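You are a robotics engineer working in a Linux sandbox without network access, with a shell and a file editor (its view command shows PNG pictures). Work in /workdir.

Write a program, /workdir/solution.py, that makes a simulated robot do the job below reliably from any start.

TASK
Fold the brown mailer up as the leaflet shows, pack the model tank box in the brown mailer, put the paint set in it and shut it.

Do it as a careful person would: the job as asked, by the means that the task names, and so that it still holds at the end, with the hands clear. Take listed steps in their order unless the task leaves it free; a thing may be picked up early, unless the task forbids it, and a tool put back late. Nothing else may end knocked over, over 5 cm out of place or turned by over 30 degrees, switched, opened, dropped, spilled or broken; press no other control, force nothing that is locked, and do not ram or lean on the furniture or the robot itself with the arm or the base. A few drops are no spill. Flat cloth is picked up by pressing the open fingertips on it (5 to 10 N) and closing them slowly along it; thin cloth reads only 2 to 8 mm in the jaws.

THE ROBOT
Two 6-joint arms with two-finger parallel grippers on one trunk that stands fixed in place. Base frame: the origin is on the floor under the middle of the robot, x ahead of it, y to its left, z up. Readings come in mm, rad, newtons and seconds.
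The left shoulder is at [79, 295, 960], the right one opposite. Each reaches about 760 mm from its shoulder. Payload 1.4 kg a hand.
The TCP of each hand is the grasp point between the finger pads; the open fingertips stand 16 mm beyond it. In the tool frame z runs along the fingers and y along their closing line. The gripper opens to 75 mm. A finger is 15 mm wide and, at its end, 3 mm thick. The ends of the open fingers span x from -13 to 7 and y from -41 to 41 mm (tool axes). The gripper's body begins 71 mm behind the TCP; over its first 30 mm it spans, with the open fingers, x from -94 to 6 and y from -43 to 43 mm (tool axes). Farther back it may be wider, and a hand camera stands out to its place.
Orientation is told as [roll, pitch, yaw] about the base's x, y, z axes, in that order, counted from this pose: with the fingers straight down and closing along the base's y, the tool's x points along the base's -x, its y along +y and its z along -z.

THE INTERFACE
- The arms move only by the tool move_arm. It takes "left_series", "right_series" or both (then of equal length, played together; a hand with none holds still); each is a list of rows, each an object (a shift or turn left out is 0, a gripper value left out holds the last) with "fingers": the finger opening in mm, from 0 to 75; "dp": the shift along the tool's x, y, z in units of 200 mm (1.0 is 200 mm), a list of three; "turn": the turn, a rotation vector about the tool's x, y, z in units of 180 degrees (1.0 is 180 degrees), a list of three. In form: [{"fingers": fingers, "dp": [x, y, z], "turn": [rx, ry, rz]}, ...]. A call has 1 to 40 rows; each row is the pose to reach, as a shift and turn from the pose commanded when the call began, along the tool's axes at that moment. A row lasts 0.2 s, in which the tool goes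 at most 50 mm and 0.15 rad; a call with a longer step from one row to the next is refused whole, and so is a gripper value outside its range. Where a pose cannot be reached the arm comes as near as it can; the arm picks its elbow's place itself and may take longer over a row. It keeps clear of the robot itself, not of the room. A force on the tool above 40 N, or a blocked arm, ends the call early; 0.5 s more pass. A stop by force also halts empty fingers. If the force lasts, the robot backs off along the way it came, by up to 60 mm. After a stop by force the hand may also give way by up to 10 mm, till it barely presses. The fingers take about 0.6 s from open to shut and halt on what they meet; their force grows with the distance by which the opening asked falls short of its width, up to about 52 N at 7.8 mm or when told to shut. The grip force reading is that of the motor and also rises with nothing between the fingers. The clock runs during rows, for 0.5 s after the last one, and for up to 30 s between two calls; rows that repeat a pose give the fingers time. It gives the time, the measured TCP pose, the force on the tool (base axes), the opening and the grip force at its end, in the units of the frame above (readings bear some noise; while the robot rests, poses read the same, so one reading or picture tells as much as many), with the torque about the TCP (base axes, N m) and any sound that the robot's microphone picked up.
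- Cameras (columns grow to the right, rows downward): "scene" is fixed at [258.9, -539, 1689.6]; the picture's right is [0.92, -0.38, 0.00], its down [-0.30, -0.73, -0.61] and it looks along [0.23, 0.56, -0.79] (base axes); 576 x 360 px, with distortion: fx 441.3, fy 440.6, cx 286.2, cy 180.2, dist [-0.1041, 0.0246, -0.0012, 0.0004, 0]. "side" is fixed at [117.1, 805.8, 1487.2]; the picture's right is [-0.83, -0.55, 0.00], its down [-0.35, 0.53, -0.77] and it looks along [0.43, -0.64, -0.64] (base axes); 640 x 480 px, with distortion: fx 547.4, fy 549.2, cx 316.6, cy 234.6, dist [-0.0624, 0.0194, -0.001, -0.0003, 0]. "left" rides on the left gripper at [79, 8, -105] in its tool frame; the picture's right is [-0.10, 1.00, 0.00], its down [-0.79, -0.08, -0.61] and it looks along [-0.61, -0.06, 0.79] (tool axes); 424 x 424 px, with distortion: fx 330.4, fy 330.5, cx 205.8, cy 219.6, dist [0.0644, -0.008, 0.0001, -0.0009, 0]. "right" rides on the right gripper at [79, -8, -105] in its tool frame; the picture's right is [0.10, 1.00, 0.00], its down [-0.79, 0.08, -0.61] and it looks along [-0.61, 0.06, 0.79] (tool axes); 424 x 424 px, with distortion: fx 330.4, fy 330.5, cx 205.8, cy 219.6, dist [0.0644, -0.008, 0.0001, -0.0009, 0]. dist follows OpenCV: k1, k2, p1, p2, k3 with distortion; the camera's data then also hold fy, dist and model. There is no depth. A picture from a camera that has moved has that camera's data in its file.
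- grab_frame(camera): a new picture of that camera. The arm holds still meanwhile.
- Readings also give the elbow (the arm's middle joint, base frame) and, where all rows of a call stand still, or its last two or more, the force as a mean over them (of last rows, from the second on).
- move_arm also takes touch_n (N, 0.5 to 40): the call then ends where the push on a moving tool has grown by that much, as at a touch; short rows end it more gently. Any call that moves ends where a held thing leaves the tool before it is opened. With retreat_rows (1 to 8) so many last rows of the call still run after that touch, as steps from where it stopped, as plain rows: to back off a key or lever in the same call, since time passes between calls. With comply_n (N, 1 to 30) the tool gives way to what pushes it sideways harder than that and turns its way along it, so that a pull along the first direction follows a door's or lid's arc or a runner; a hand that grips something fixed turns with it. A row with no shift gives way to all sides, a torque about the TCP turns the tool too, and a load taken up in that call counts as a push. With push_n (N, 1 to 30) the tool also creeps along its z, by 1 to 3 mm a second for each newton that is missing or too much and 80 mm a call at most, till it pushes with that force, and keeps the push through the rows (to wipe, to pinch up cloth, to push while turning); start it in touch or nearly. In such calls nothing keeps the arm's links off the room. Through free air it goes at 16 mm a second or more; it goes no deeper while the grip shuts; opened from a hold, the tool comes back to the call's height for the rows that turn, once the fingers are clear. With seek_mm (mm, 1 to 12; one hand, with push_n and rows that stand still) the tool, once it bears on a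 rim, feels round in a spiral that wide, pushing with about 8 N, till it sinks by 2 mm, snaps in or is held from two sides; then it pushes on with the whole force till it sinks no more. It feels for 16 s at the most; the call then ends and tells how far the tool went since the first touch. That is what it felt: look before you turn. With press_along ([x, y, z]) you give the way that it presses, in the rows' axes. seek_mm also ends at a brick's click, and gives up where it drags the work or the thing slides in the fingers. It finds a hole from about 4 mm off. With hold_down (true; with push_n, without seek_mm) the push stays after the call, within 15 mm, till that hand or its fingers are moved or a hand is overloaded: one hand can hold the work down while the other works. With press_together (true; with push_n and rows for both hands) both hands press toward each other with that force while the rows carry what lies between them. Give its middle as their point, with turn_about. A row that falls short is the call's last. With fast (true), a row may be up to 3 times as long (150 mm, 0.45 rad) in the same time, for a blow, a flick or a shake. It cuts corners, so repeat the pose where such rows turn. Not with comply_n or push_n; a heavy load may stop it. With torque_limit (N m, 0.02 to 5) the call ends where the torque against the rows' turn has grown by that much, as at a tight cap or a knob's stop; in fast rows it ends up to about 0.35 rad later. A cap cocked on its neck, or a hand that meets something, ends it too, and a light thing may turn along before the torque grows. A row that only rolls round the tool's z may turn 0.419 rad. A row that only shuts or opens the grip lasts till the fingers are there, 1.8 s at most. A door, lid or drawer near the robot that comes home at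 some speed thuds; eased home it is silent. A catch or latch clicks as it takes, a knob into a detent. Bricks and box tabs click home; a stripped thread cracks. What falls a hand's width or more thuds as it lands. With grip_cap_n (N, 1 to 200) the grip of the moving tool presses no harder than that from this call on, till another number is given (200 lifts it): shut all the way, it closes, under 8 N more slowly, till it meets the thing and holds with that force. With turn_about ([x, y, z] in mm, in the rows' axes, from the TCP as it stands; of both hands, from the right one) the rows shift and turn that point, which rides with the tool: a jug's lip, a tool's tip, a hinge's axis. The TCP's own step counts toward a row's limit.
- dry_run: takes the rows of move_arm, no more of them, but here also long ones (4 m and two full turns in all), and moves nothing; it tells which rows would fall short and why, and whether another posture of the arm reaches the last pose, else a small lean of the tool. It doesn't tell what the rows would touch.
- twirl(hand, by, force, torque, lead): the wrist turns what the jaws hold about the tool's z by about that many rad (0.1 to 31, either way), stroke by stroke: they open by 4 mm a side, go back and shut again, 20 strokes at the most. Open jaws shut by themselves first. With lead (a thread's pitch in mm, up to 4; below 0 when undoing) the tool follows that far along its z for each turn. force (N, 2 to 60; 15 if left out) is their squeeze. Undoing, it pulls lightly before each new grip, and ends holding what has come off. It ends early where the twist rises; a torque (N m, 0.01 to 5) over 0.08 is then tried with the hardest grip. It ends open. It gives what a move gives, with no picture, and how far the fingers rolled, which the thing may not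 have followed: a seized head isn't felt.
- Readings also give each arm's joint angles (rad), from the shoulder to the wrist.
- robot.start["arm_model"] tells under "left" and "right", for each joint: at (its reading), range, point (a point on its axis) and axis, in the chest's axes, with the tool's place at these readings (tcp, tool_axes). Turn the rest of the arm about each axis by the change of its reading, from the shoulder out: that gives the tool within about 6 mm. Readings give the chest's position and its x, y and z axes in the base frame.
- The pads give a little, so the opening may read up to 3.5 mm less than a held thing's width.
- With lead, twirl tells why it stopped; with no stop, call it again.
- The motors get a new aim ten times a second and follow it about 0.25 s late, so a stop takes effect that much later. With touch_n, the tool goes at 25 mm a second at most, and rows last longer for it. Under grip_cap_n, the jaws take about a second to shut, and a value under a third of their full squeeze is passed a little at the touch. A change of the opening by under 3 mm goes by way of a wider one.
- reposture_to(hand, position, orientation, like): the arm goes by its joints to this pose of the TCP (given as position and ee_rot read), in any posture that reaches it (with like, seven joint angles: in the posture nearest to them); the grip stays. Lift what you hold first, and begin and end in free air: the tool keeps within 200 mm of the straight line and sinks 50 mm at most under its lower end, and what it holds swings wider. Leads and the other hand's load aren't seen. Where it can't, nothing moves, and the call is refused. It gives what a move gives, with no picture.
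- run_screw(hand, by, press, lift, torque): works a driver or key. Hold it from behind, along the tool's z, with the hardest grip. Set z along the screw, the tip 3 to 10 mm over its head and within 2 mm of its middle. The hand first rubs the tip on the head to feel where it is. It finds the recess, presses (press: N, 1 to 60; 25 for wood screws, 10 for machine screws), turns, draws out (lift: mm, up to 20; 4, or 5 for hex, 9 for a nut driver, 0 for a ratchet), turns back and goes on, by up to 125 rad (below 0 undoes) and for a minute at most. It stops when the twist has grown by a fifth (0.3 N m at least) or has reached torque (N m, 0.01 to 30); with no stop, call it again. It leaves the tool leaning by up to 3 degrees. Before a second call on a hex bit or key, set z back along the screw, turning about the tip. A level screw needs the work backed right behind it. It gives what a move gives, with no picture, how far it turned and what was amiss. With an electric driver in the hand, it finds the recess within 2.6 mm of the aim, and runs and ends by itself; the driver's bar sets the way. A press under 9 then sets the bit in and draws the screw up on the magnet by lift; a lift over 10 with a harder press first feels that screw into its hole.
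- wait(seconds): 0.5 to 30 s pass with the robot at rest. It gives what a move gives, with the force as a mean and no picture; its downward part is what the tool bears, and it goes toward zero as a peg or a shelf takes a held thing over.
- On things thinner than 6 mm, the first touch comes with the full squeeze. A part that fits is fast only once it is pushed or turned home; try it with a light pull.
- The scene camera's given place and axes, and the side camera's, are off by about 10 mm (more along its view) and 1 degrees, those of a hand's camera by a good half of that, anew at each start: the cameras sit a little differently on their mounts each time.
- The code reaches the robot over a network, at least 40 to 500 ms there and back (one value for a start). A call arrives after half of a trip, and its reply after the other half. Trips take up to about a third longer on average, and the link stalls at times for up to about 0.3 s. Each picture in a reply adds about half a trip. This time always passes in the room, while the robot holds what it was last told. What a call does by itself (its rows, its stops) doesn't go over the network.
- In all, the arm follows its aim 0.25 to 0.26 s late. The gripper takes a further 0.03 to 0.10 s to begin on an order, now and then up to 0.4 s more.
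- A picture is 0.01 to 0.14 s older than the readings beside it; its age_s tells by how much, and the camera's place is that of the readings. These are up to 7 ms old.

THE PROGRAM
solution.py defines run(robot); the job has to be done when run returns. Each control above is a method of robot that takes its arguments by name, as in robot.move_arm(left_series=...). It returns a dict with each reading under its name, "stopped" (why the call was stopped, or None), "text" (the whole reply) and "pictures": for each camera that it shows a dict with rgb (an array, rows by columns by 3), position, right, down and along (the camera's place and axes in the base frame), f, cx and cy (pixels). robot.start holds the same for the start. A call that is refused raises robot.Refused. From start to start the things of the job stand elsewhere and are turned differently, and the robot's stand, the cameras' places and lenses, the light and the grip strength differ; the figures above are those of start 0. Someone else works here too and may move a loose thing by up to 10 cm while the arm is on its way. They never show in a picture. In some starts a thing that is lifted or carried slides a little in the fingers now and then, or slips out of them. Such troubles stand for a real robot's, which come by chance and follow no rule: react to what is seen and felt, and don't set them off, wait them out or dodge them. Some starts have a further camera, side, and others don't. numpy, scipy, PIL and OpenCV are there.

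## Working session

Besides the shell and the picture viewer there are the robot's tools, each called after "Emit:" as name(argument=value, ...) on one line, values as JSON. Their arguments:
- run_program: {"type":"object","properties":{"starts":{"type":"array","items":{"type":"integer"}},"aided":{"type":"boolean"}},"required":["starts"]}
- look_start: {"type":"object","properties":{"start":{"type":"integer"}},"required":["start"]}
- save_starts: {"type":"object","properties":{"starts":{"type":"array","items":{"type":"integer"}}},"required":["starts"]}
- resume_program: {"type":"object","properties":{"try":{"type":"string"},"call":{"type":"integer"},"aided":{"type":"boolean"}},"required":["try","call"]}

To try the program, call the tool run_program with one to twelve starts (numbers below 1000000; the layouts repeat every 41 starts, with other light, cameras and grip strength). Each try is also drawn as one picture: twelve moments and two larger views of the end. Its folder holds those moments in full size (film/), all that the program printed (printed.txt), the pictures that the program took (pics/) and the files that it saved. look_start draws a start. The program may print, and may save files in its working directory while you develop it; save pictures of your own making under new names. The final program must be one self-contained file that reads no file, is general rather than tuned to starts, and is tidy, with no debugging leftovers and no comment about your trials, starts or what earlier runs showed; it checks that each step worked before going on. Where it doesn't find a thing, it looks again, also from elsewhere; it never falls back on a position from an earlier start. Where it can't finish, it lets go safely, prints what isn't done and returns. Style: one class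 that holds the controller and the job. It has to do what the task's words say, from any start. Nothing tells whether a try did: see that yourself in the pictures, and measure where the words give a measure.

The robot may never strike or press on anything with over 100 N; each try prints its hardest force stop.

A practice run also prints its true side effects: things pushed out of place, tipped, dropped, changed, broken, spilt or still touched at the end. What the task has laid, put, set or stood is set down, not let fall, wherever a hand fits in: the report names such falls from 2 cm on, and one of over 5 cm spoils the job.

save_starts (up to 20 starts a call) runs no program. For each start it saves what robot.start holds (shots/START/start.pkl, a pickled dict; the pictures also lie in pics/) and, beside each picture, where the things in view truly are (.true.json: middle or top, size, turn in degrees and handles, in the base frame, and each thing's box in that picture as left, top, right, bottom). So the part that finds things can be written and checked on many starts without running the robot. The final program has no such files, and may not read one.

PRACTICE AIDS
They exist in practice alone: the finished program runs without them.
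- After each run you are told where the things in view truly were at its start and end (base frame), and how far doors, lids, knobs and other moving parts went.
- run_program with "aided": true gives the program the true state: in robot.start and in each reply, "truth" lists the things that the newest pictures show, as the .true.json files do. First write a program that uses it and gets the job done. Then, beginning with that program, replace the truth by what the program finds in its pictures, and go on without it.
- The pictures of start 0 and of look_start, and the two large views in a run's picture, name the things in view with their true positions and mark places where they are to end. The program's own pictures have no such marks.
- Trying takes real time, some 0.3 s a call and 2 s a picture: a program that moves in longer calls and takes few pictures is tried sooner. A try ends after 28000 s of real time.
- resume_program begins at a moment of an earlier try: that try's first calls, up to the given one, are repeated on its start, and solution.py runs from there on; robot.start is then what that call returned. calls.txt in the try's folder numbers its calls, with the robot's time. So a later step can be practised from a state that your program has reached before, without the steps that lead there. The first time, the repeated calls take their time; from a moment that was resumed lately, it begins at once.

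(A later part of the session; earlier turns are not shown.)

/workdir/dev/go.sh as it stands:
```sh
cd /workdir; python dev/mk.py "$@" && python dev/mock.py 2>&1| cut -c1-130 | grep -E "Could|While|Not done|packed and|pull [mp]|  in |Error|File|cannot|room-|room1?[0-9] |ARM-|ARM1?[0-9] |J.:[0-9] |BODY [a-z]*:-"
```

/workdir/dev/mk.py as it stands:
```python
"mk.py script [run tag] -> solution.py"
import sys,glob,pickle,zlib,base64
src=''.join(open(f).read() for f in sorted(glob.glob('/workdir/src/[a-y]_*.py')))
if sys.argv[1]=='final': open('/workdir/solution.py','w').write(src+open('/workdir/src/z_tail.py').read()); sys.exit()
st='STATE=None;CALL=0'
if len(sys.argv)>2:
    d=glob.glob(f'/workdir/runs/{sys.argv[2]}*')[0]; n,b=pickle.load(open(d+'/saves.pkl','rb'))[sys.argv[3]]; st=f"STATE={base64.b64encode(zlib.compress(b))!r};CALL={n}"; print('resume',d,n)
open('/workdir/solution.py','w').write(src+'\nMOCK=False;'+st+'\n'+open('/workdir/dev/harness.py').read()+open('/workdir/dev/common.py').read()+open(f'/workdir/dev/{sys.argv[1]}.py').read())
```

View /tmp/m.png

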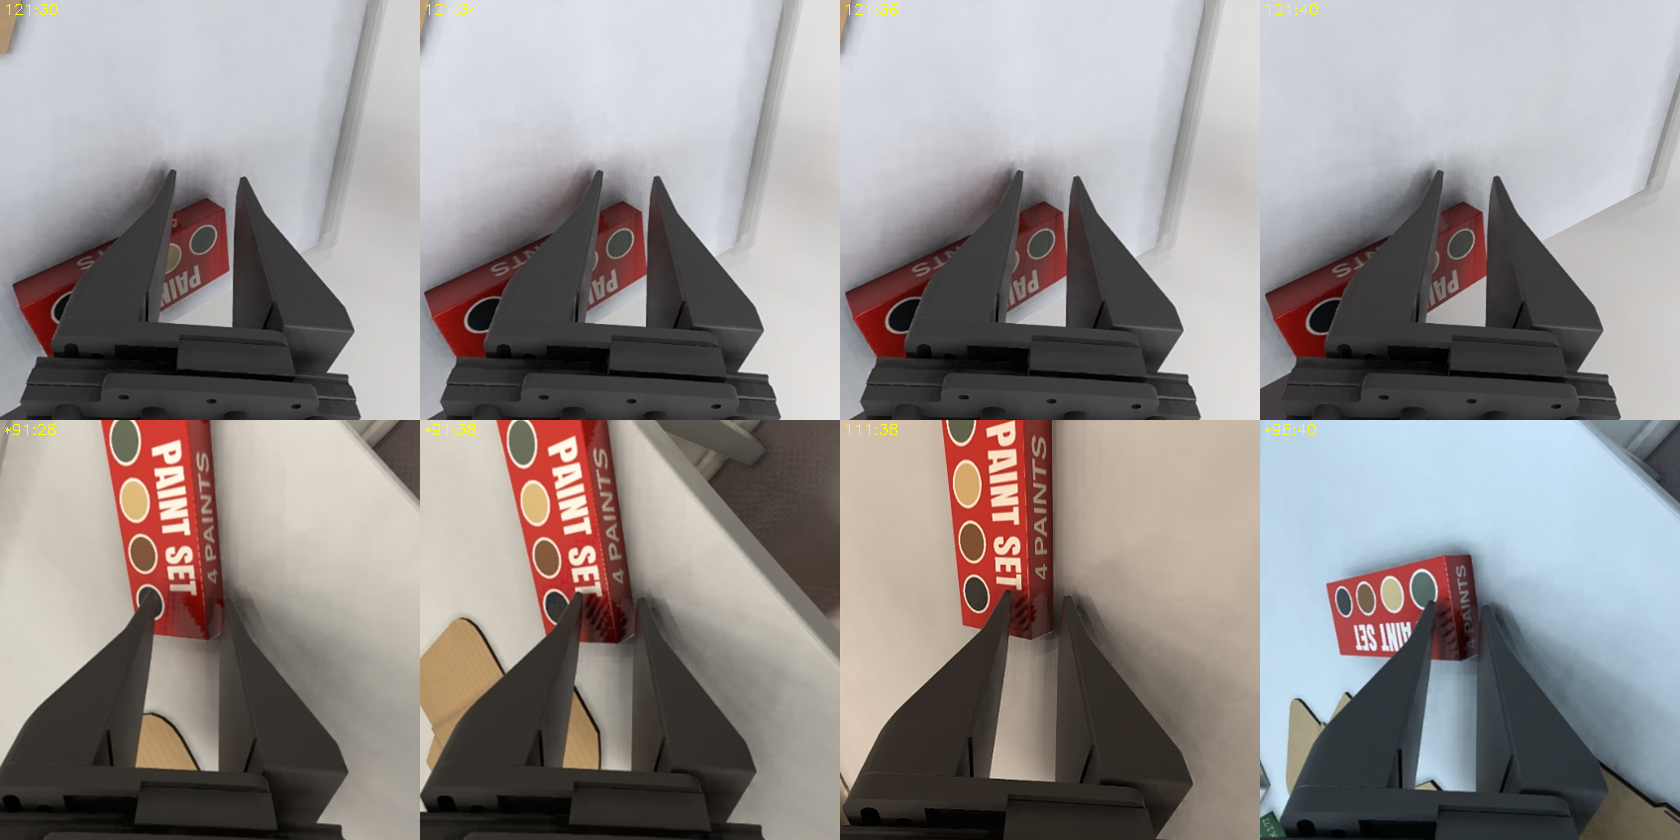

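```bash
cd /workdir; sh dev/go.sh t1 | tail -3; python dev/all.py 9 16 19 | cut -c1-200
```

```text
pick:1389 r n5 J4:37 room-2  bodytable23 fing  
shut_lid:1519 r n14 J5:46    fing tuck:-10 | BODY tuck:-2
The mailer is folded, packed and shut.
9 (456,76,-101) e330 pulls2 rake_thing r room-2
16 (387,73,-100) e180 pulls2 
19 (419,-96,-88) e180 pulls2 
```

Emit:
run_program(starts=[124,125,126,127,130,131,132,133,135,138,139,142], aided=true)

```text
start 124: the program ran to its end; ended at 950 s after 552 calls; force stops 0; side effects: none; picture: runs/072_start124/film.png
truly, at the start (base frame, mm): brown mailer middle [441.0, 35.0, 751.0], turned -84.0 degrees; model tank box middle [449.0, 315.0, 760.0], turned -140.0 degrees; brown mailer inside top [445.0, 35.0, 753.0], turned -84.0 degrees; paint set middle [556.0, -229.0, 758.0], turned -12.0 degrees; brown mailer left front ear middle [350.0, 134.0, 751.0], turned to -0.0 degrees (shut 90.0, open 0.0); brown mailer left inner wall middle [423.0, 220.0, 751.0], turned to -0.0 degrees (shut 90.0, open 0.0); brown mailer left wall top middle [426.0, 187.0, 751.0], turned to -0.0 degrees (shut 90.0, open 0.0); brown mailer left outer wall middle [429.0, 153.0, 751.0], turned to -0.0 degrees (shut 90.0, open 0.0); brown mailer front wall middle [359.0, 27.0, 751.0], turned to 0.0 degrees (shut 90.0, open 0.0); brown mailer left back ear middle [510.0, 149.0, 751.0], turned to 0.0 degrees (shut 90.0, open 0.0); brown mailer back wall middle [522.0, 43.0, 751.0], turned to -0.0 degrees (shut 90.0, open 0.0); brown mailer left lid wing middle [593.0, 149.0, 751.0], turned to 0.0 degrees (shut 90.0, open 0.0); brown mailer right front ear middle [371.0, -80.0, 751.0], turned to -0.0 degrees (shut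 90.0, open 0.0); brown mailer lid middle [602.0, 50.0, 751.0], turned to -0.0 degrees (shut 90.0, open 0.0); brown mailer right outer wall middle [452.0, -84.0, 751.0], turned to -0.0 degrees (shut 90.0, open 0.0); brown mailer right back ear middle [531.0, -65.0, 751.0], turned to 0.0 degrees (shut 90.0, open 0.0)
truly, at the end (base frame, mm): brown mailer middle [423.0, -9.0, 751.0], turned -84.0 degrees; model tank box middle [422.0, -2.0, 763.0], turned 94.0 degrees; brown mailer inside top [427.0, -9.0, 753.0], turned -84.0 degrees; paint set middle [423.0, -8.0, 782.0], turned 96.0 degrees; brown mailer right lid wing middle [428.0, -86.0, 823.0], turned to 91.4 degrees (shut 90.0, open 0.0); brown mailer right wall top middle [432.0, -94.0, 813.0], turned to 84.2 degrees (shut 90.0, open 0.0); brown mailer right front ear middle [404.0, -97.0, 780.0], turned to 89.5 degrees (shut 90.0, open 0.0); brown mailer left wall top middle [413.0, 75.0, 813.0], turned to 88.5 degrees (shut 90.0, open 0.0); brown mailer right outer wall middle [432.0, -97.0, 782.0], turned to 89.6 degrees (shut 90.0, open 0.0); brown mailer left lid wing middle [410.0, 66.0, 823.0], turned to 91.3 degrees (shut 90.0, open 0.0); brown mailer right inner wall middle [432.0, -90.0, 784.0], turned to 95.1 degrees (shut 90.0, open 0.0); brown mailer left front ear middle [385.0, 72.0, 780.0], turned to 89.5 degrees (shut 90.0, open 0.0); brown mailer tuck flap middle [365.0, -16.0, 868.0], turned to 39.3 degrees (shut 90.0, open 0.0); brown mailer left outer wall middle [413.0, 79.0, 782.0], turned to 89.6 degrees (shut 90.0, open 0.0); brown mailer left inner wall middle [413.0, 72.0, 783.0], turned to 90.9 degrees (shut 90.0, open 0.0); brown mailer right back ear middle [460.0, -91.0, 780.0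], turned to 89.5 degrees (shut 90.0, open 0.0)
truly, parts that move: brown mailer left front ear turns from 90 (shut) to 0 (open) degrees: -0 at the start, -0.8 to 168.6 on the way, 89.5 at the end; brown mailer left inner wall turns from 90 (shut) to 0 (open) degrees: -0 at the start, -0 to 112.1 on the way, 90.9 at the end; brown mailer left wall top turns from 90 (shut) to 0 (open) degrees: -0 at the start, -0.4 to 91 on the way, 88.5 at the end; brown mailer left outer wall turns from 90 (shut) to 0 (open) degrees: -0 at the start, -0 to 90.4 on the way, 89.6 at the end; brown mailer front wall turns from 90 (shut) to 0 (open) degrees: 0 at the start, 0 to 131.1 on the way, 91.1 at the end; brown mailer left back ear turns from 90 (shut) to 0 (open) degrees: 0 at the start, -33.6 to 172 on the way, 89.5 at the end; brown mailer back wall turns from 90 (shut) to 0 (open) degrees: -0 at the start, -0.1 to 151.2 on the way, 91.3 at the end; brown mailer left lid wing turns from 90 (shut) to 0 (open) degrees: 0 at the start, 0 to 172 on the way, 91.3 at the end
Not done: shut the lid. troubles 4

start 125: the program ran to its end; ended at 1178 s after 605 calls; force stops 1, the hardest at 40 N; side effects: none; picture: runs/072_start125/film.png
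truly, at the start (base frame, mm): brown mailer middle [356.0, -88.0, 751.0], turned -91.0 degrees; model tank box middle [424.0, 237.0, 760.0], turned -168.0 degrees; brown mailer inside top [360.0, -88.0, 753.0], turned -91.0 degrees; paint set middle [584.0, -287.0, 758.0], turned -34.0 degrees; brown mailer left front ear middle [276.0, 20.0, 751.0], turned to -0.0 degrees (shut 90.0, open 0.0); brown mailer left outer wall middle [357.0, 31.0, 751.0], turned to -0.0 degrees (shut 90.0, open 0.0); brown mailer left wall top middle [357.0, 65.0, 751.0], turned to -0.0 degrees (shut 90.0, open 0.0); brown mailer left inner wall middle [358.0, 98.0, 751.0], turned to -0.0 degrees (shut 90.0, open 0.0); brown mailer front wall middle [274.0, -87.0, 751.0], turned to 0.0 degrees (shut 90.0, open 0.0); brown mailer left back ear middle [437.0, 19.0, 751.0], turned to 0.0 degrees (shut 90.0, open 0.0); brown mailer back wall middle [438.0, -89.0, 751.0], turned to -0.0 degrees (shut 90.0, open 0.0); brown mailer right front ear middle [274.0, -195.0, 751.0], turned to -0.0 degrees (shut 90.0, open 0.0); brown mailer right inner wall middle [354.0, -274.0, 751.0], turned to -0.0 degrees (shut 90.0, open 0.0); brown mailer left lid wing middle [519.0, 10.0, 751.0], turned to 0.0 degrees (shut 90.0, open 0.0); brown mailer right outer wall middle [355.0, -207.0, 751.0], turned to -0.0 degrees (shut 90.0, open 0.0); brown mailer right wall top middle [354.0, -241.0, 751.0], turned to -0.0 degrees (shut 90.0, open 0.0)
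truly, at the end (base frame, mm): brown mailer middle [427.0, -75.0, 751.0], turned -86.0 degrees; model tank box middle [423.0, -73.0, 763.0], turned 92.0 degrees; brown mailer inside top [431.0, -75.0, 753.0], turned -86.0 degrees; paint set middle [427.0, -80.0, 782.0], turned 92.0 degrees; brown mailer right lid wing middle [429.0, -151.0, 823.0], turned to 92.6 degrees (shut 90.0, open 0.0); brown mailer right wall top middle [433.0, -160.0, 813.0], turned to 84.3 degrees (shut 90.0, open 0.0); brown mailer right front ear middle [405.0, -162.0, 780.0], turned to 89.5 degrees (shut 90.0, open 0.0); brown mailer tuck flap middle [369.0, -79.0, 868.0], turned to 38.9 degrees (shut 90.0, open 0.0); brown mailer right outer wall middle [433.0, -163.0, 782.0], turned to 89.6 degrees (shut 90.0, open 0.0); brown mailer right inner wall middle [433.0, -156.0, 784.0], turned to 95.0 degrees (shut 90.0, open 0.0); brown mailer right back ear middle [461.0, -158.0, 780.0], turned to 89.5 degrees (shut 90.0, open 0.0); brown mailer lid middle [436.0, -75.0, 841.0], turned to 53.5 degrees (shut 90.0, open 0.0); brown mailer front wall middle [376.0, -79.0, 782.0], turned to 91.2 degrees (shut 90.0, open 0.0); brown mailer back wall middle [478.0, -71.0, 782.0], turned to 91.3 degrees (shut 90.0, open 0.0); brown mailer left lid wing middle [418.0, 0.0, 823.0], turned to 93.9 degrees (shut 90.0, open 0.0); brown mailer left wall top middle [421.0, 10.0, 812.0], turned to 93.2 degrees (shut 90.0, open 0.0)
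truly, parts that move: brown mailer left front ear turns from 90 (shut) to 0 (open) degrees: -0 at the start, -1.3 to 165 on the way, 89.5 at the end; brown mailer left outer wall turns from 90 (shut) to 0 (open) degrees: -0 at the start, -0 to 90.4 on the way, 89.6 at the end; brown mailer left wall top turns from 90 (shut) to 0 (open) degrees: -0 at the start, -0.5 to 98.9 on the way, 93.2 at the end; brown mailer left inner wall turns from 90 (shut) to 0 (open) degrees: -0 at the start, -0 to 110.6 on the way, 86.1 at the end; brown mailer front wall turns from 90 (shut) to 0 (open) degrees: 0 at the start, 0 to 130 on the way, 91.2 at the end; brown mailer left back ear turns from 90 (shut) to 0 (open) degrees: 0 at the start, -40.9 to 172 on the way, 89.5 at the end; brown mailer back wall turns from 90 (shut) to 0 (open) degrees: -0 at the start, -0.1 to 153.1 on the way, 91.3 at the end; brown mailer right front ear turns from 90 (shut) to 0 (open) degrees: -0 at the start, -0 to 167.7 on the way, 89.5 at the end
Not done: shut the lid. troubles 5

start 126: the program ran to its end; ended at 1102 s after 603 calls; force stops 0; side effects: none; picture: runs/072_start126/film.png
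truly, at the start (base frame, mm): brown mailer middle [349.0, -78.0, 751.0], turned -59.0 degrees; model tank box middle [423.0, 310.0, 760.0], turned -158.0 degrees; brown mailer inside top [353.0, -76.0, 753.0], turned -59.0 degrees; paint set middle [614.0, -260.0, 758.0], turned -13.0 degrees; brown mailer left inner wall middle [255.0, 82.0, 751.0], turned to -0.0 degrees (shut 90.0, open 0.0); brown mailer left wall top middle [271.0, 53.0, 751.0], turned to -0.0 degrees (shut 90.0, open 0.0); brown mailer left back ear middle [364.0, 55.0, 751.0], turned to 0.0 degrees (shut 90.0, open 0.0); brown mailer left outer wall middle [289.0, 24.0, 751.0], turned to -0.0 degrees (shut 90.0, open 0.0); brown mailer left lid wing middle [438.0, 90.0, 751.0], turned to 0.0 degrees (shut 90.0, open 0.0); brown mailer left front ear middle [225.0, -27.0, 751.0], turned to -0.0 degrees (shut 90.0, open 0.0); brown mailer back wall middle [420.0, -36.0, 751.0], turned to -0.0 degrees (shut 90.0, open 0.0); brown mailer lid middle [489.0, 5.0, 751.0], turned to -0.0 degrees (shut 90.0, open 0.0); brown mailer front wall middle [279.0, -120.0, 751.0], turned to 0.0 degrees (shut 90.0, open 0.0); brown mailer tuck flap middle [555.0, 44.0, 751.0], turned to -0.0 degrees (shut 90.0, open 0.0); brown mailer right back ear middle [473.0, -130.0, 751.0], turned to 0.0 degrees (shut 90.0, open 0.0); brown mailer right lid wing middle [540.0, -81.0, 751.0], turned to 0.0 degrees (shut 90.0, open 0.0)
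truly, at the end (base frame, mm): model tank box middle [448.0, -71.0, 763.0], turned 91.0 degrees; paint set middle [451.0, -77.0, 782.0], turned 92.0 degrees; brown mailer right lid wing middle [451.0, -149.0, 823.0], turned to 91.5 degrees (shut 90.0, open 0.0); brown mailer right wall top middle [455.0, -158.0, 813.0], turned to 83.8 degrees (shut 90.0, open 0.0); brown mailer tuck flap middle [392.0, -76.0, 867.0], turned to 43.1 degrees (shut 90.0, open 0.0); brown mailer right outer wall middle [455.0, -161.0, 782.0], turned to 89.6 degrees (shut 90.0, open 0.0); brown mailer right inner wall middle [455.0, -154.0, 784.0], turned to 95.5 degrees (shut 90.0, open 0.0); brown mailer front wall middle [399.0, -76.0, 782.0], turned to 91.2 degrees (shut 90.0, open 0.0); brown mailer lid middle [459.0, -72.0, 841.0], turned to 53.4 degrees (shut 90.0, open 0.0); brown mailer back wall middle [501.0, -70.0, 782.0], turned to 91.3 degrees (shut 90.0, open 0.0); brown mailer left wall top middle [445.0, 12.0, 812.0], turned to 91.3 degrees (shut 90.0, open 0.0); brown mailer left lid wing middle [442.0, 3.0, 823.0], turned to 91.6 degrees (shut 90.0, open 0.0); brown mailer left outer wall middle [445.0, 16.0, 782.0], turned to 89.6 degrees (shut 90.0, open 0.0); mailer leaflet middle [679.0, 324.0, 883.0], turned -87.0 degrees
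truly, parts that move: brown mailer left inner wall turns from 90 (shut) to 0 (open) degrees: -0 at the start, -0 to 110.1 on the way, 88.1 at the end; brown mailer left wall top turns from 90 (shut) to 0 (open) degrees: -0 at the start, -0.4 to 96.4 on the way, 91.3 at the end; brown mailer left back ear turns from 90 (shut) to 0 (open) degrees: 0 at the start, -34.1 to 172 on the way, 89.5 at the end; brown mailer left outer wall turns from 90 (shut) to 0 (open) degrees: -0 at the start, -0 to 90.4 on the way, 89.6 at the end; brown mailer left lid wing turns from 90 (shut) to 0 (open) degrees: 0 at the start, 0 to 172 on the way, 91.6 at the end; brown mailer left front ear turns from 90 (shut) to 0 (open) degrees: -0 at the start, -1.2 to 166.9 on the way, 89.5 at the end; brown mailer back wall turns from 90 (shut) to 0 (open) degrees: -0 at the start, -0 to 151.3 on the way, 91.3 at the end; brown mailer lid turns from 90 (shut) to 0 (open) degrees: -0 at the start, -18.8 to 87.1 on the way, 53.4 at the end
Not done: shut the lid. troubles 4

start 127: the program ran to its end; ended at 995 s after 574 calls; force stops 0; side effects: none; picture: runs/072_start127/film.png
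truly, at the start (base frame, mm): brown mailer middle [454.0, -48.0, 751.0], turned -87.0 degrees; model tank box middle [373.0, 231.0, 760.0], turned 65.0 degrees; brown mailer inside top [458.0, -48.0, 753.0], turned -87.0 degrees; paint set middle [659.0, -290.0, 758.0], turned 70.0 degrees; brown mailer right front ear middle [380.0, -160.0, 751.0], turned to -0.0 degrees (shut 90.0, open 0.0); brown mailer left front ear middle [368.0, 55.0, 751.0], turned to -0.0 degrees (shut 90.0, open 0.0); brown mailer right wall top middle [462.0, -201.0, 751.0], turned to -0.0 degrees (shut 90.0, open 0.0); brown mailer right outer wall middle [461.0, -167.0, 751.0], turned to -0.0 degrees (shut 90.0, open 0.0); brown mailer right inner wall middle [464.0, -234.0, 751.0], turned to -0.0 degrees (shut 90.0, open 0.0); brown mailer left inner wall middle [444.0, 137.0, 751.0], turned to -0.0 degrees (shut 90.0, open 0.0); brown mailer left wall top middle [446.0, 104.0, 751.0], turned to -0.0 degrees (shut 90.0, open 0.0); brown mailer left outer wall middle [448.0, 70.0, 751.0], turned to -0.0 degrees (shut 90.0, open 0.0); brown mailer front wall middle [373.0, -53.0, 751.0], turned to 0.0 degrees (shut 90.0, open 0.0); brown mailer right back ear middle [540.0, -151.0, 751.0], turned to 0.0 degrees (shut 90.0, open 0.0); brown mailer left back ear middle [529.0, 63.0, 751.0], turned to 0.0 degrees (shut 90.0, open 0.0); brown mailer back wall middle [536.0, -44.0, 751.0], turned to -0.0 degrees (shut 90.0, open 0.0)
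truly, at the end (base frame, mm): brown mailer middle [442.0, -44.0, 751.0], turned -85.0 degrees; model tank box middle [442.0, -40.0, 763.0], turned -87.0 degrees; brown mailer inside top [446.0, -43.0, 753.0], turned -85.0 degrees; paint set middle [445.0, -49.0, 782.0], turned 93.0 degrees; brown mailer right lid wing middle [445.0, -120.0, 823.0], turned to 91.8 degrees (shut 90.0, open 0.0); brown mailer right wall top middle [450.0, -129.0, 813.0], turned to 82.5 degrees (shut 90.0, open 0.0); brown mailer tuck flap middle [385.0, -49.0, 867.0], turned to 43.0 degrees (shut 90.0, open 0.0); brown mailer right outer wall middle [450.0, -132.0, 782.0], turned to 89.6 degrees (shut 90.0, open 0.0); brown mailer right inner wall middle [449.0, -125.0, 784.0], turned to 96.8 degrees (shut 90.0, open 0.0); brown mailer front wall middle [392.0, -48.0, 782.0], turned to 91.2 degrees (shut 90.0, open 0.0); brown mailer left wall top middle [435.0, 41.0, 813.0], turned to 87.1 degrees (shut 90.0, open 0.0); brown mailer lid middle [452.0, -43.0, 841.0], turned to 53.3 degrees (shut 90.0, open 0.0); brown mailer left lid wing middle [432.0, 32.0, 823.0], turned to 92.0 degrees (shut 90.0, open 0.0); brown mailer left front ear middle [407.0, 39.0, 780.0], turned to 89.5 degrees (shut 90.0, open 0.0); brown mailer left outer wall middle [434.0, 44.0, 782.0], turned to 89.6 degrees (shut 90.0, open 0.0); mailer leaflet middle [621.0, 332.0, 883.0], turned -93.0 degrees
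truly, parts that move: brown mailer right front ear turns from 90 (shut) to 0 (open) degrees: -0 at the start, -0 to 167.3 on the way, 89.5 at the end; brown mailer left front ear turns from 90 (shut) to 0 (open) degrees: -0 at the start, -1.3 to 166.8 on the way, 89.5 at the end; brown mailer right wall top turns from 90 (shut) to 0 (open) degrees: -0 at the start, -0 to 87.5 on the way, 82.5 at the end; brown mailer right outer wall turns from 90 (shut) to 0 (open) degrees: -0 at the start, -0 to 90.4 on the way, 89.6 at the end; brown mailer right inner wall turns from 90 (shut) to 0 (open) degrees: -0 at the start, -0 to 110 on the way, 96.8 at the end; brown mailer left inner wall turns from 90 (shut) to 0 (open) degrees: -0 at the start, -0 to 111.5 on the way, 92.2 at the end; brown mailer left wall top turns from 90 (shut) to 0 (open) degrees: -0 at the start, -0.4 to 89.8 on the way, 87.1 at the end; brown mailer left outer wall turns from 90 (shut) to 0 (open) degrees: -0 at the start, -0.1 to 90.4 on the way, 89.6 at the end
Not done: shut the lid. troubles 4

start 130: the program ran to its end; ended at 953 s after 517 calls; force stops 0; side effects: none; picture: runs/072_start130/film.png
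truly, at the start (base frame, mm): brown mailer middle [444.0, 130.0, 751.0], turned -117.0 degrees; model tank box middle [403.0, 473.0, 760.0], turned -8.0 degrees; brown mailer inside top [447.0, 128.0, 753.0], turned -117.0 degrees; paint set middle [569.0, -124.0, 758.0], turned -10.0 degrees; brown mailer front wall middle [371.0, 166.0, 751.0], turned to 0.0 degrees (shut 90.0, open 0.0); brown mailer left front ear middle [420.0, 262.0, 751.0], turned to -0.0 degrees (shut 90.0, open 0.0); brown mailer right front ear middle [323.0, 70.0, 751.0], turned to -0.0 degrees (shut 90.0, open 0.0); brown mailer left outer wall middle [497.0, 236.0, 751.0], turned to -0.0 degrees (shut 90.0, open 0.0); brown mailer left wall top middle [513.0, 266.0, 751.0], turned to -0.0 degrees (shut 90.0, open 0.0); brown mailer left inner wall middle [527.0, 295.0, 751.0], turned to -0.0 degrees (shut 90.0, open 0.0); brown mailer right outer wall middle [390.0, 23.0, 751.0], turned to -0.0 degrees (shut 90.0, open 0.0); brown mailer back wall middle [517.0, 93.0, 751.0], turned to -0.0 degrees (shut 90.0, open 0.0); brown mailer left back ear middle [564.0, 189.0, 751.0], turned to 0.0 degrees (shut 90.0, open 0.0); brown mailer right back ear middle [467.0, -3.0, 751.0], turned to 0.0 degrees (shut 90.0, open 0.0); brown mailer lid middle [589.0, 56.0, 751.0], turned to -0.0 degrees (shut 90.0, open 0.0); brown mailer left lid wing middle [634.0, 145.0, 751.0], turned to 0.0 degrees (shut 90.0, open 0.0)
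truly, at the end (base frame, mm): brown mailer middle [383.0, 10.0, 751.0], turned -97.0 degrees; model tank box middle [386.0, 14.0, 763.0], turned -94.0 degrees; paint set middle [381.0, 5.0, 782.0], turned 84.0 degrees; brown mailer right wall top middle [373.0, -75.0, 813.0], turned to 86.8 degrees (shut 90.0, open 0.0); brown mailer right lid wing middle [371.0, -66.0, 826.0], turned to 92.1 degrees (shut 90.0, open 0.0); brown mailer left lid wing middle [389.0, 86.0, 826.0], turned to 92.1 degrees (shut 90.0, open 0.0); brown mailer left wall top middle [393.0, 94.0, 813.0], turned to 88.7 degrees (shut 90.0, open 0.0); brown mailer right outer wall middle [372.0, -78.0, 782.0], turned to 89.6 degrees (shut 90.0, open 0.0); brown mailer left outer wall middle [393.0, 98.0, 782.0], turned to 89.6 degrees (shut 90.0, open 0.0); brown mailer right inner wall middle [373.0, -71.0, 783.0], turned to 92.5 degrees (shut 90.0, open 0.0); brown mailer left inner wall middle [393.0, 90.0, 783.0], turned to 90.6 degrees (shut 90.0, open 0.0); brown mailer tuck flap middle [328.0, 16.0, 871.0], turned to 44.2 degrees (shut 90.0, open 0.0); brown mailer lid middle [394.0, 8.0, 843.0], turned to 50.6 degrees (shut 90.0, open 0.0); brown mailer front wall middle [332.0, 16.0, 782.0], turned to 91.2 degrees (shut 90.0, open 0.0); brown mailer back wall middle [433.0, 4.0, 782.0], turned to 91.3 degrees (shut 90.0, open 0.0)
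truly, parts that move: brown mailer front wall turns from 90 (shut) to 0 (open) degrees: 0 at the start, 0 to 131 on the way, 91.2 at the end; brown mailer left front ear turns from 90 (shut) to 0 (open) degrees: -0 at the start, -0.9 to 166 on the way, 89.5 at the end; brown mailer right front ear turns from 90 (shut) to 0 (open) degrees: -0 at the start, -0 to 167.1 on the way, 89.5 at the end; brown mailer left outer wall turns from 90 (shut) to 0 (open) degrees: -0 at the start, -0 to 90.4 on the way, 89.6 at the end; brown mailer left wall top turns from 90 (shut) to 0 (open) degrees: -0 at the start, -0.4 to 98.2 on the way, 88.7 at the end; brown mailer left inner wall turns from 90 (shut) to 0 (open) degrees: -0 at the start, -0 to 111.2 on the way, 90.6 at the end; brown mailer right outer wall turns from 90 (shut) to 0 (open) degrees: -0 at the start, -0 to 90.4 on the way, 89.6 at the end; brown mailer back wall turns from 90 (shut) to 0 (open) degrees: -0 at the start, -0.2 to 152 on the way, 91.3 at the end
Not done: shut the lid. troubles 4

start 131: the program ran to its end; ended at 1085 s after 582 calls; force stops 1, the hardest at 40 N; side effects: none; picture: runs/072_start131/film.png
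truly, at the start (base frame, mm): brown mailer middle [349.0, 1.0, 751.0], turned -99.0 degrees; model tank box middle [409.0, 294.0, 760.0], turned -100.0 degrees; brown mailer inside top [353.0, 0.0, 753.0], turned -99.0 degrees; paint set middle [493.0, -244.0, 758.0], turned 148.0 degrees; brown mailer left front ear middle [286.0, 119.0, 751.0], turned to -0.0 degrees (shut 90.0, open 0.0); brown mailer left outer wall middle [367.0, 118.0, 751.0], turned to -0.0 degrees (shut 90.0, open 0.0); brown mailer left wall top middle [373.0, 152.0, 751.0], turned to -0.0 degrees (shut 90.0, open 0.0); brown mailer left inner wall middle [377.0, 184.0, 751.0], turned to -0.0 degrees (shut 90.0, open 0.0); brown mailer front wall middle [269.0, 13.0, 751.0], turned to 0.0 degrees (shut 90.0, open 0.0); brown mailer left back ear middle [445.0, 95.0, 751.0], turned to 0.0 degrees (shut 90.0, open 0.0); brown mailer back wall middle [431.0, -12.0, 751.0], turned to -0.0 degrees (shut 90.0, open 0.0); brown mailer right front ear middle [254.0, -94.0, 751.0], turned to -0.0 degrees (shut 90.0, open 0.0); brown mailer left lid wing middle [525.0, 74.0, 751.0], turned to 0.0 degrees (shut 90.0, open 0.0); brown mailer right outer wall middle [331.0, -117.0, 751.0], turned to -0.0 degrees (shut 90.0, open 0.0); brown mailer lid middle [510.0, -24.0, 751.0], turned to -0.0 degrees (shut 90.0, open 0.0); brown mailer right back ear middle [413.0, -118.0, 751.0], turned to 0.0 degrees (shut 90.0, open 0.0)
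truly, at the end (base frame, mm): brown mailer middle [428.0, -13.0, 751.0], turned -91.0 degrees; model tank box middle [425.0, -7.0, 763.0], turned 87.0 degrees; paint set middle [427.0, -19.0, 782.0], turned -93.0 degrees; brown mailer right wall top middle [427.0, -98.0, 813.0], turned to 83.7 degrees (shut 90.0, open 0.0); brown mailer right lid wing middle [423.0, -89.0, 823.0], turned to 91.9 degrees (shut 90.0, open 0.0); brown mailer right front ear middle [398.0, -98.0, 780.0], turned to 89.5 degrees (shut 90.0, open 0.0); brown mailer right outer wall middle [426.0, -102.0, 782.0], turned to 89.6 degrees (shut 90.0, open 0.0); brown mailer right inner wall middle [427.0, -95.0, 784.0], turned to 95.6 degrees (shut 90.0, open 0.0); brown mailer left wall top middle [430.0, 72.0, 812.0], turned to 91.2 degrees (shut 90.0, open 0.0); brown mailer left lid wing middle [426.0, 62.0, 824.0], turned to 95.9 degrees (shut 90.0, open 0.0); brown mailer right back ear middle [455.0, -99.0, 780.0], turned to 89.5 degrees (shut 90.0, open 0.0); brown mailer left front ear middle [401.0, 72.0, 780.0], turned to 89.5 degrees (shut 90.0, open 0.0); brown mailer tuck flap middle [370.0, -12.0, 868.0], turned to 40.8 degrees (shut 90.0, open 0.0); mailer leaflet middle [586.0, 341.0, 883.0], turned -90.0 degrees; brown mailer left outer wall middle [430.0, 75.0, 782.0], turned to 89.6 degrees (shut 90.0, open 0.0); brown mailer left inner wall middle [430.0, 68.0, 783.0], turned to 88.1 degrees (shut 90.0, open 0.0)
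truly, parts that move: brown mailer left front ear turns from 90 (shut) to 0 (open) degrees: -0 at the start, -1.4 to 167.4 on the way, 89.5 at the end; brown mailer left outer wall turns from 90 (shut) to 0 (open) degrees: -0 at the start, -0 to 90.4 on the way, 89.6 at the end; brown mailer left wall top turns from 90 (shut) to 0 (open) degrees: -0 at the start, -0.4 to 97.4 on the way, 91.2 at the end; brown mailer left inner wall turns from 90 (shut) to 0 (open) degrees: -0 at the start, -0 to 109.8 on the way, 88.1 at the end; brown mailer front wall turns from 90 (shut) to 0 (open) degrees: 0 at the start, 0 to 131.1 on the way, 91.2 at the end; brown mailer left back ear turns from 90 (shut) to 0 (open) degrees: 0 at the start, -35.7 to 172 on the way, 89.5 at the end; brown mailer back wall turns from 90 (shut) to 0 (open) degrees: -0 at the start, -0.1 to 151.7 on the way, 91.3 at the end; brown mailer right front ear turns from 90 (shut) to 0 (open) degrees: -0 at the start, -0.2 to 168.6 on the way, 89.5 at the end
Not done: shut the lid. troubles 4

start 132: the program ran to its end; ended at 1131 s after 570 calls; force stops 0; side effects: none; picture: runs/072_start132/film.png
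truly, at the start (base frame, mm): brown mailer middle [456.0, 76.0, 751.0], turned -101.0 degrees; model tank box middle [555.0, 393.0, 760.0], turned -166.0 degrees; brown mailer inside top [460.0, 75.0, 753.0], turned -101.0 degrees; paint set middle [767.0, -129.0, 758.0], turned 140.0 degrees; brown mailer right inner wall middle [422.0, -107.0, 751.0], turned to -0.0 degrees (shut 90.0, open 0.0); brown mailer right wall top middle [428.0, -75.0, 751.0], turned to -0.0 degrees (shut 90.0, open 0.0); brown mailer left front ear middle [397.0, 196.0, 751.0], turned to -0.0 degrees (shut 90.0, open 0.0); brown mailer left inner wall middle [491.0, 258.0, 751.0], turned to -0.0 degrees (shut 90.0, open 0.0); brown mailer left wall top middle [485.0, 226.0, 751.0], turned to -0.0 degrees (shut 90.0, open 0.0)
truly, at the end (base frame, mm): brown mailer middle [439.0, -7.0, 751.0], turned -86.0 degrees; model tank box middle [440.0, -3.0, 763.0], turned 94.0 degrees; brown mailer inside top [443.0, -7.0, 753.0], turned -86.0 degrees; paint set middle [439.0, -10.0, 782.0], turned -87.0 degrees; brown mailer left wall top middle [434.0, 78.0, 813.0], turned to 87.8 degrees (shut 90.0, open 0.0); brown mailer left lid wing middle [431.0, 68.0, 823.0], turned to 92.7 degrees (shut 90.0, open 0.0); brown mailer right wall top middle [444.0, -92.0, 813.0], turned to 87.4 degrees (shut 90.0, open 0.0); brown mailer right lid wing middle [440.0, -84.0, 823.0], turned to 92.2 degrees (shut 90.0, open 0.0); brown mailer right front ear middle [416.0, -94.0, 780.0], turned to 89.5 degrees (shut 90.0, open 0.0); brown mailer left front ear middle [406.0, 76.0, 780.0], turned to 89.5 degrees (shut 90.0, open 0.0); brown mailer left outer wall middle [434.0, 81.0, 782.0], turned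 to 89.6 degrees (shut 90.0, open 0.0); brown mailer right outer wall middle [445.0, -96.0, 782.0], turned to 89.6 degrees (shut 90.0, open 0.0); brown mailer left inner wall middle [434.0, 74.0, 783.0], turned to 91.6 degrees (shut 90.0, open 0.0); brown mailer right inner wall middle [444.0, -89.0, 783.0], turned to 91.9 degrees (shut 90.0, open 0.0); brown mailer left back ear middle [462.0, 79.0, 780.0], turned to 89.5 degrees (shut 90.0, open 0.0); brown mailer tuck flap middle [381.0, -11.0, 866.0], turned to 43.5 degrees (shut 90.0, open 0.0)
truly, parts that move: brown mailer right inner wall turns from 90 (shut) to 0 (open) degrees: -0 at the start, -0 to 110.1 on the way, 91.9 at the end; brown mailer right wall top turns from 90 (shut) to 0 (open) degrees: -0 at the start, -0 to 98.9 on the way, 87.4 at the end; brown mailer left front ear turns from 90 (shut) to 0 (open) degrees: -0 at the start, -1.1 to 166.7 on the way, 89.5 at the end; brown mailer left inner wall turns from 90 (shut) to 0 (open) degrees: -0 at the start, -0 to 111.5 on the way, 91.6 at the end; brown mailer left wall top turns from 90 (shut) to 0 (open) degrees: -0 at the start, -0.5 to 98.9 on the way, 87.8 at the end; brown mailer left outer wall turns from 90 (shut) to 0 (open) degrees: -0 at the start, -0 to 90.4 on the way, 89.6 at the end; brown mailer front wall turns from 90 (shut) to 0 (open) degrees: 0 at the start, 0 to 131.8 on the way, 91.2 at the end; brown mailer left back ear turns from 90 (shut) to 0 (open) degrees: 0 at the start, -41.9 to 172 on the way, 89.5 at the end
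Not done: shut the lid. troubles 4

start 133: the program ran to its end; ended at 893 s after 500 calls; force stops 0; side effects: none; picture: runs/072_start133/film.png
truly, at the start (base frame, mm): brown mailer middle [328.0, -25.0, 751.0], turned -118.0 degrees; model tank box middle [384.0, 339.0, 760.0], turned 44.0 degrees; brown mailer inside top [331.0, -27.0, 753.0], turned -118.0 degrees; paint set middle [599.0, -282.0, 758.0], turned -118.0 degrees; brown mailer left front ear middle [307.0, 108.0, 751.0], turned to -0.0 degrees (shut 90.0, open 0.0); brown mailer left outer wall middle [384.0, 80.0, 751.0], turned to -0.0 degrees (shut 90.0, open 0.0); brown mailer left wall top middle [400.0, 110.0, 751.0], turned to -0.0 degrees (shut 90.0, open 0.0); brown mailer left inner wall middle [415.0, 139.0, 751.0], turned to -0.0 degrees (shut 90.0, open 0.0); brown mailer front wall middle [256.0, 14.0, 751.0], turned to 0.0 degrees (shut 90.0, open 0.0); brown mailer left back ear middle [449.0, 32.0, 751.0], turned to 0.0 degrees (shut 90.0, open 0.0); brown mailer back wall middle [400.0, -64.0, 751.0], turned to -0.0 degrees (shut 90.0, open 0.0); brown mailer right front ear middle [206.0, -82.0, 751.0], turned to -0.0 degrees (shut 90.0, open 0.0); brown mailer right outer wall middle [271.0, -130.0, 751.0], turned to -0.0 degrees (shut 90.0, open 0.0); brown mailer left lid wing middle [518.0, -14.0, 751.0], turned to 0.0 degrees (shut 90.0, open 0.0); brown mailer lid middle [471.0, -102.0, 751.0], turned to -0.0 degrees (shut 90.0, open 0.0); brown mailer right back ear middle [348.0, -158.0, 751.0], turned to 0.0 degrees (shut 90.0, open 0.0)
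truly, at the end (base frame, mm): brown mailer middle [390.0, -25.0, 751.0], turned -98.0 degrees; model tank box middle [392.0, -20.0, 763.0], turned -98.0 degrees; paint set middle [389.0, -34.0, 782.0], turned -98.0 degrees; brown mailer right wall top middle [378.0, -109.0, 813.0], turned to 84.4 degrees (shut 90.0, open 0.0); brown mailer right lid wing middle [376.0, -100.0, 826.0], turned to 91.9 degrees (shut 90.0, open 0.0); brown mailer right outer wall middle [377.0, -112.0, 782.0], turned to 89.6 degrees (shut 90.0, open 0.0); brown mailer right inner wall middle [378.0, -105.0, 784.0], turned to 94.9 degrees (shut 90.0, open 0.0); brown mailer tuck flap middle [335.0, -17.0, 874.0], turned to 39.3 degrees (shut 90.0, open 0.0); brown mailer left wall top middle [402.0, 60.0, 813.0], turned to 85.4 degrees (shut 90.0, open 0.0); brown mailer left lid wing middle [398.0, 51.0, 826.0], turned to 92.0 degrees (shut 90.0, open 0.0); brown mailer lid middle [401.0, -26.0, 843.0], turned to 50.4 degrees (shut 90.0, open 0.0); brown mailer left outer wall middle [402.0, 63.0, 782.0], turned to 89.6 degrees (shut 90.0, open 0.0); brown mailer left inner wall middle [401.0, 56.0, 783.0], turned to 93.9 degrees (shut 90.0, open 0.0); mailer leaflet middle [594.0, 320.0, 883.0], turned -94.0 degrees; brown mailer front wall middle [339.0, -17.0, 782.0], turned to 90.1 degrees (shut 90.0, open 0.0); brown mailer back wall middle [440.0, -32.0, 782.0], turned to 91.3 degrees (shut 90.0, open 0.0)
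truly, parts that move: brown mailer left front ear turns from 90 (shut) to 0 (open) degrees: -0 at the start, -1.4 to 168.1 on the way, 89.4 at the end; brown mailer left outer wall turns from 90 (shut) to 0 (open) degrees: -0 at the start, -0 to 90.4 on the way, 89.6 at the end; brown mailer left wall top turns from 90 (shut) to 0 (open) degrees: -0 at the start, -0.5 to 93.8 on the way, 85.4 at the end; brown mailer left inner wall turns from 90 (shut) to 0 (open) degrees: -0 at the start, -0 to 111.9 on the way, 93.9 at the end; brown mailer front wall turns from 90 (shut) to 0 (open) degrees: 0 at the start, 0 to 130.8 on the way, 90.1 at the end; brown mailer left back ear turns from 90 (shut) to 0 (open) degrees: 0 at the start, -34.1 to 172 on the way, 89.5 at the end; brown mailer back wall turns from 90 (shut) to 0 (open) degrees: -0 at the start, -0.1 to 151.3 on the way, 91.3 at the end; brown mailer right front ear turns from 90 (shut) to 0 (open) degrees: -0 at the start, -0 to 167.9 on the way, 89.4 at the end
Not done: shut the lid. troubles 4

start 135: the program ran to its end; ended at 1098 s after 577 calls; force stops 0; side effects: none; picture: runs/072_start135/film.png
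truly, at the start (base frame, mm): brown mailer middle [363.0, -13.0, 751.0], turned -88.0 degrees; model tank box middle [434.0, 338.0, 760.0], turned 78.0 degrees; brown mailer inside top [367.0, -13.0, 753.0], turned -88.0 degrees; paint set middle [593.0, -220.0, 758.0], turned 4.0 degrees; brown mailer left front ear middle [278.0, 91.0, 751.0], turned to -0.0 degrees (shut 90.0, open 0.0); brown mailer left wall top middle [357.0, 140.0, 751.0], turned to -0.0 degrees (shut 90.0, open 0.0); brown mailer left outer wall middle [358.0, 106.0, 751.0], turned to -0.0 degrees (shut 90.0, open 0.0); brown mailer left inner wall middle [356.0, 173.0, 751.0], turned to -0.0 degrees (shut 90.0, open 0.0); brown mailer left back ear middle [439.0, 98.0, 751.0], turned to 0.0 degrees (shut 90.0, open 0.0); brown mailer front wall middle [282.0, -16.0, 751.0], turned to 0.0 degrees (shut 90.0, open 0.0); brown mailer back wall middle [445.0, -10.0, 751.0], turned to -0.0 degrees (shut 90.0, open 0.0); brown mailer left lid wing middle [522.0, 92.0, 751.0], turned to 0.0 degrees (shut 90.0, open 0.0); brown mailer right front ear middle [287.0, -124.0, 751.0], turned to -0.0 degrees (shut 90.0, open 0.0); brown mailer lid middle [525.0, -7.0, 751.0], turned to -0.0 degrees (shut 90.0, open 0.0); brown mailer right outer wall middle [368.0, -132.0, 751.0], turned to -0.0 degrees (shut 90.0, open 0.0); brown mailer right inner wall middle [370.0, -199.0, 751.0], turned to -0.0 degrees (shut 90.0, open 0.0)
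truly, at the end (base frame, mm): brown mailer middle [444.0, -15.0, 751.0], turned -84.0 degrees; model tank box middle [439.0, -9.0, 763.0], turned -84.0 degrees; paint set middle [441.0, -14.0, 782.0], turned 95.0 degrees; brown mailer right wall top middle [453.0, -99.0, 813.0], turned to 85.4 degrees (shut 90.0, open 0.0); brown mailer right front ear middle [425.0, -102.0, 780.0], turned to 89.5 degrees (shut 90.0, open 0.0); brown mailer right lid wing middle [449.0, -89.0, 823.0], turned to 97.2 degrees (shut 90.0, open 0.0); brown mailer left wall top middle [435.0, 70.0, 812.0], turned to 90.9 degrees (shut 90.0, open 0.0); brown mailer left lid wing middle [432.0, 60.0, 823.0], turned to 92.9 degrees (shut 90.0, open 0.0); brown mailer left front ear middle [406.0, 67.0, 780.0], turned to 89.5 degrees (shut 90.0, open 0.0); brown mailer right outer wall middle [454.0, -103.0, 782.0], turned to 89.6 degrees (shut 90.0, open 0.0); brown mailer left outer wall middle [434.0, 73.0, 782.0], turned to 89.6 degrees (shut 90.0, open 0.0); brown mailer tuck flap middle [386.0, -21.0, 869.0], turned to 37.6 degrees (shut 90.0, open 0.0); brown mailer right inner wall middle [453.0, -96.0, 783.0], turned to 93.9 degrees (shut 90.0, open 0.0); brown mailer left inner wall middle [435.0, 66.0, 783.0], turned to 88.4 degrees (shut 90.0, open 0.0); brown mailer left back ear middle [463.0, 73.0, 780.0], turned to 89.5 degrees (shut 90.0, open 0.0); brown mailer right back ear middle [481.0, -96.0, 780.0], turned to 89.5 degrees (shut 90.0, open 0.0)
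truly, parts that move: brown mailer left front ear turns from 90 (shut) to 0 (open) degrees: -0 at the start, -1.3 to 166.9 on the way, 89.5 at the end; brown mailer left wall top turns from 90 (shut) to 0 (open) degrees: -0 at the start, -0.4 to 98.6 on the way, 90.9 at the end; brown mailer left outer wall turns from 90 (shut) to 0 (open) degrees: -0 at the start, -0 to 90.4 on the way, 89.6 at the end; brown mailer left inner wall turns from 90 (shut) to 0 (open) degrees: -0 at the start, -0 to 110.9 on the way, 88.4 at the end; brown mailer left back ear turns from 90 (shut) to 0 (open) degrees: 0 at the start, -37.3 to 172 on the way, 89.5 at the end; brown mailer front wall turns from 90 (shut) to 0 (open) degrees: 0 at the start, 0 to 130.4 on the way, 90.8 at the end; brown mailer back wall turns from 90 (shut) to 0 (open) degrees: -0 at the start, -0.1 to 152.2 on the way, 91.3 at the end; brown mailer left lid wing turns from 90 (shut) to 0 (open) degrees: 0 at the start, 0 to 172 on the way, 92.9 at the end
Not done: shut the lid. troubles 4

start 138: the program ran to its end; ended at 991 s after 558 calls; force stops 0; side effects: kit box was dropped, not set down; model tank box was let fall 5 cm into its place; picture: runs/072_start138/film.png
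truly, at the start (base frame, mm): brown mailer middle [352.0, -45.0, 751.0], turned -82.0 degrees; model tank box middle [354.0, 335.0, 760.0], turned 98.0 degrees; brown mailer inside top [356.0, -44.0, 753.0], turned -82.0 degrees; paint set middle [644.0, -171.0, 758.0], turned 157.0 degrees; brown mailer left inner wall middle [325.0, 139.0, 751.0], turned to -0.0 degrees (shut 90.0, open 0.0); brown mailer left wall top middle [330.0, 107.0, 751.0], turned to -0.0 degrees (shut 90.0, open 0.0); brown mailer left outer wall middle [335.0, 73.0, 751.0], turned to -0.0 degrees (shut 90.0, open 0.0); brown mailer left front ear middle [257.0, 50.0, 751.0], turned to -0.0 degrees (shut 90.0, open 0.0); brown mailer right front ear middle [288.0, -163.0, 751.0], turned to -0.0 degrees (shut 90.0, open 0.0); brown mailer left back ear middle [416.0, 74.0, 751.0], turned to 0.0 degrees (shut 90.0, open 0.0); brown mailer front wall middle [271.0, -56.0, 751.0], turned to 0.0 degrees (shut 90.0, open 0.0); brown mailer right outer wall middle [370.0, -162.0, 751.0], turned to -0.0 degrees (shut 90.0, open 0.0); brown mailer right wall top middle [375.0, -196.0, 751.0], turned to -0.0 degrees (shut 90.0, open 0.0); brown mailer right inner wall middle [379.0, -228.0, 751.0], turned to -0.0 degrees (shut 90.0, open 0.0); brown mailer right back ear middle [448.0, -139.0, 751.0], turned to 0.0 degrees (shut 90.0, open 0.0); brown mailer back wall middle [433.0, -32.0, 751.0], turned to -0.0 degrees (shut 90.0, open 0.0)
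truly, at the end (base frame, mm): brown mailer middle [435.0, -53.0, 751.0], turned -89.0 degrees; model tank box middle [436.0, -51.0, 763.0], turned -92.0 degrees; brown mailer inside top [439.0, -53.0, 753.0], turned -89.0 degrees; paint set middle [436.0, -57.0, 782.0], turned -93.0 degrees; brown mailer right lid wing middle [432.0, -130.0, 823.0], turned to 90.8 degrees (shut 90.0, open 0.0); brown mailer right wall top middle [436.0, -138.0, 813.0], turned to 84.6 degrees (shut 90.0, open 0.0); brown mailer right front ear middle [408.0, -138.0, 780.0], turned to 89.5 degrees (shut 90.0, open 0.0); brown mailer right outer wall middle [436.0, -141.0, 782.0], turned to 89.6 degrees (shut 90.0, open 0.0); brown mailer right inner wall middle [436.0, -134.0, 783.0], turned to 94.6 degrees (shut 90.0, open 0.0); brown mailer tuck flap middle [377.0, -54.0, 868.0], turned to 40.4 degrees (shut 90.0, open 0.0); brown mailer right back ear middle [464.0, -138.0, 780.0], turned to 89.5 degrees (shut 90.0, open 0.0); mailer leaflet middle [600.0, 348.0, 883.0], turned -92.0 degrees; brown mailer lid middle [444.0, -53.0, 841.0], turned to 53.3 degrees (shut 90.0, open 0.0); brown mailer front wall middle [384.0, -54.0, 782.0], turned to 91.2 degrees (shut 90.0, open 0.0); brown mailer left wall top middle [434.0, 32.0, 813.0], turned to 85.9 degrees (shut 90.0, open 0.0); brown mailer left lid wing middle [430.0, 23.0, 823.0], turned to 92.4 degrees (shut 90.0, open 0.0)
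truly, parts that move: brown mailer left inner wall turns from 90 (shut) to 0 (open) degrees: -0 at the start, -0.3 to 112.1 on the way, 93.4 at the end; brown mailer left wall top turns from 90 (shut) to 0 (open) degrees: -0 at the start, -1.6 to 97.9 on the way, 85.9 at the end; brown mailer left outer wall turns from 90 (shut) to 0 (open) degrees: -0 at the start, -4.9 to 90.4 on the way, 89.6 at the end; brown mailer left front ear turns from 90 (shut) to 0 (open) degrees: -0 at the start, -1.2 to 167.2 on the way, 89.5 at the end; brown mailer right front ear turns from 90 (shut) to 0 (open) degrees: -0 at the start, -0 to 168 on the way, 89.5 at the end; brown mailer left back ear turns from 90 (shut) to 0 (open) degrees: 0 at the start, -36.9 to 172 on the way, 89.5 at the end; brown mailer front wall turns from 90 (shut) to 0 (open) degrees: 0 at the start, 0 to 132.1 on the way, 91.2 at the end; brown mailer right outer wall turns from 90 (shut) to 0 (open) degrees: -0 at the start, -0.1 to 90 on the way, 89.6 at the end
Not done: shut the lid. troubles 4

start 139: the program ran to its end; ended at 1079 s after 610 calls; force stops 0; side effects: none; picture: runs/072_start139/film.png
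truly, at the start (base frame, mm): brown mailer middle [387.0, 73.0, 751.0], turned -100.0 degrees; model tank box middle [291.0, 315.0, 760.0], turned 15.0 degrees; brown mailer inside top [391.0, 72.0, 753.0], turned -100.0 degrees; paint set middle [561.0, -141.0, 758.0], turned 175.0 degrees; brown mailer left front ear middle [326.0, 193.0, 751.0], turned to -0.0 degrees (shut 90.0, open 0.0); brown mailer left wall top middle [413.0, 224.0, 751.0], turned to -0.0 degrees (shut 90.0, open 0.0); brown mailer left outer wall middle [407.0, 190.0, 751.0], turned to -0.0 degrees (shut 90.0, open 0.0); brown mailer left inner wall middle [419.0, 256.0, 751.0], turned to -0.0 degrees (shut 90.0, open 0.0); brown mailer front wall middle [307.0, 87.0, 751.0], turned to 0.0 degrees (shut 90.0, open 0.0); brown mailer left back ear middle [485.0, 165.0, 751.0], turned to 0.0 degrees (shut 90.0, open 0.0); brown mailer back wall middle [468.0, 59.0, 751.0], turned to -0.0 degrees (shut 90.0, open 0.0); brown mailer right inner wall middle [355.0, -110.0, 751.0], turned to -0.0 degrees (shut 90.0, open 0.0); brown mailer right front ear middle [289.0, -19.0, 751.0], turned to -0.0 degrees (shut 90.0, open 0.0); brown mailer left lid wing middle [564.0, 143.0, 751.0], turned to 0.0 degrees (shut 90.0, open 0.0); mailer leaflet middle [605.0, 436.0, 883.0], turned -91.0 degrees; brown mailer right outer wall middle [367.0, -44.0, 751.0], turned to -0.0 degrees (shut 90.0, open 0.0)
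truly, at the end (base frame, mm): brown mailer middle [445.0, -2.0, 751.0], turned -87.0 degrees; model tank box middle [450.0, 6.0, 763.0], turned -89.0 degrees; brown mailer inside top [449.0, -2.0, 753.0], turned -87.0 degrees; paint set middle [444.0, -2.0, 782.0], turned -88.0 degrees; brown mailer right lid wing middle [446.0, -79.0, 823.0], turned to 91.0 degrees (shut 90.0, open 0.0); brown mailer right wall top middle [449.0, -87.0, 813.0], turned to 87.7 degrees (shut 90.0, open 0.0); brown mailer right front ear middle [421.0, -89.0, 780.0], turned to 89.5 degrees (shut 90.0, open 0.0); brown mailer left wall top middle [441.0, 83.0, 813.0], turned to 89.8 degrees (shut 90.0, open 0.0); brown mailer left lid wing middle [438.0, 74.0, 823.0], turned to 91.8 degrees (shut 90.0, open 0.0); brown mailer right outer wall middle [450.0, -91.0, 782.0], turned to 89.6 degrees (shut 90.0, open 0.0); brown mailer right inner wall middle [449.0, -83.0, 783.0], turned to 91.6 degrees (shut 90.0, open 0.0); brown mailer left outer wall middle [441.0, 86.0, 782.0], turned to 89.6 degrees (shut 90.0, open 0.0); brown mailer left inner wall middle [441.0, 79.0, 783.0], turned to 89.5 degrees (shut 90.0, open 0.0); brown mailer tuck flap middle [387.0, -5.0, 866.0], turned to 43.7 degrees (shut 90.0, open 0.0); mailer leaflet middle [605.0, 436.0, 883.0], turned -91.0 degrees; brown mailer lid middle [455.0, -2.0, 841.0], turned to 53.3 degrees (shut 90.0, open 0.0)
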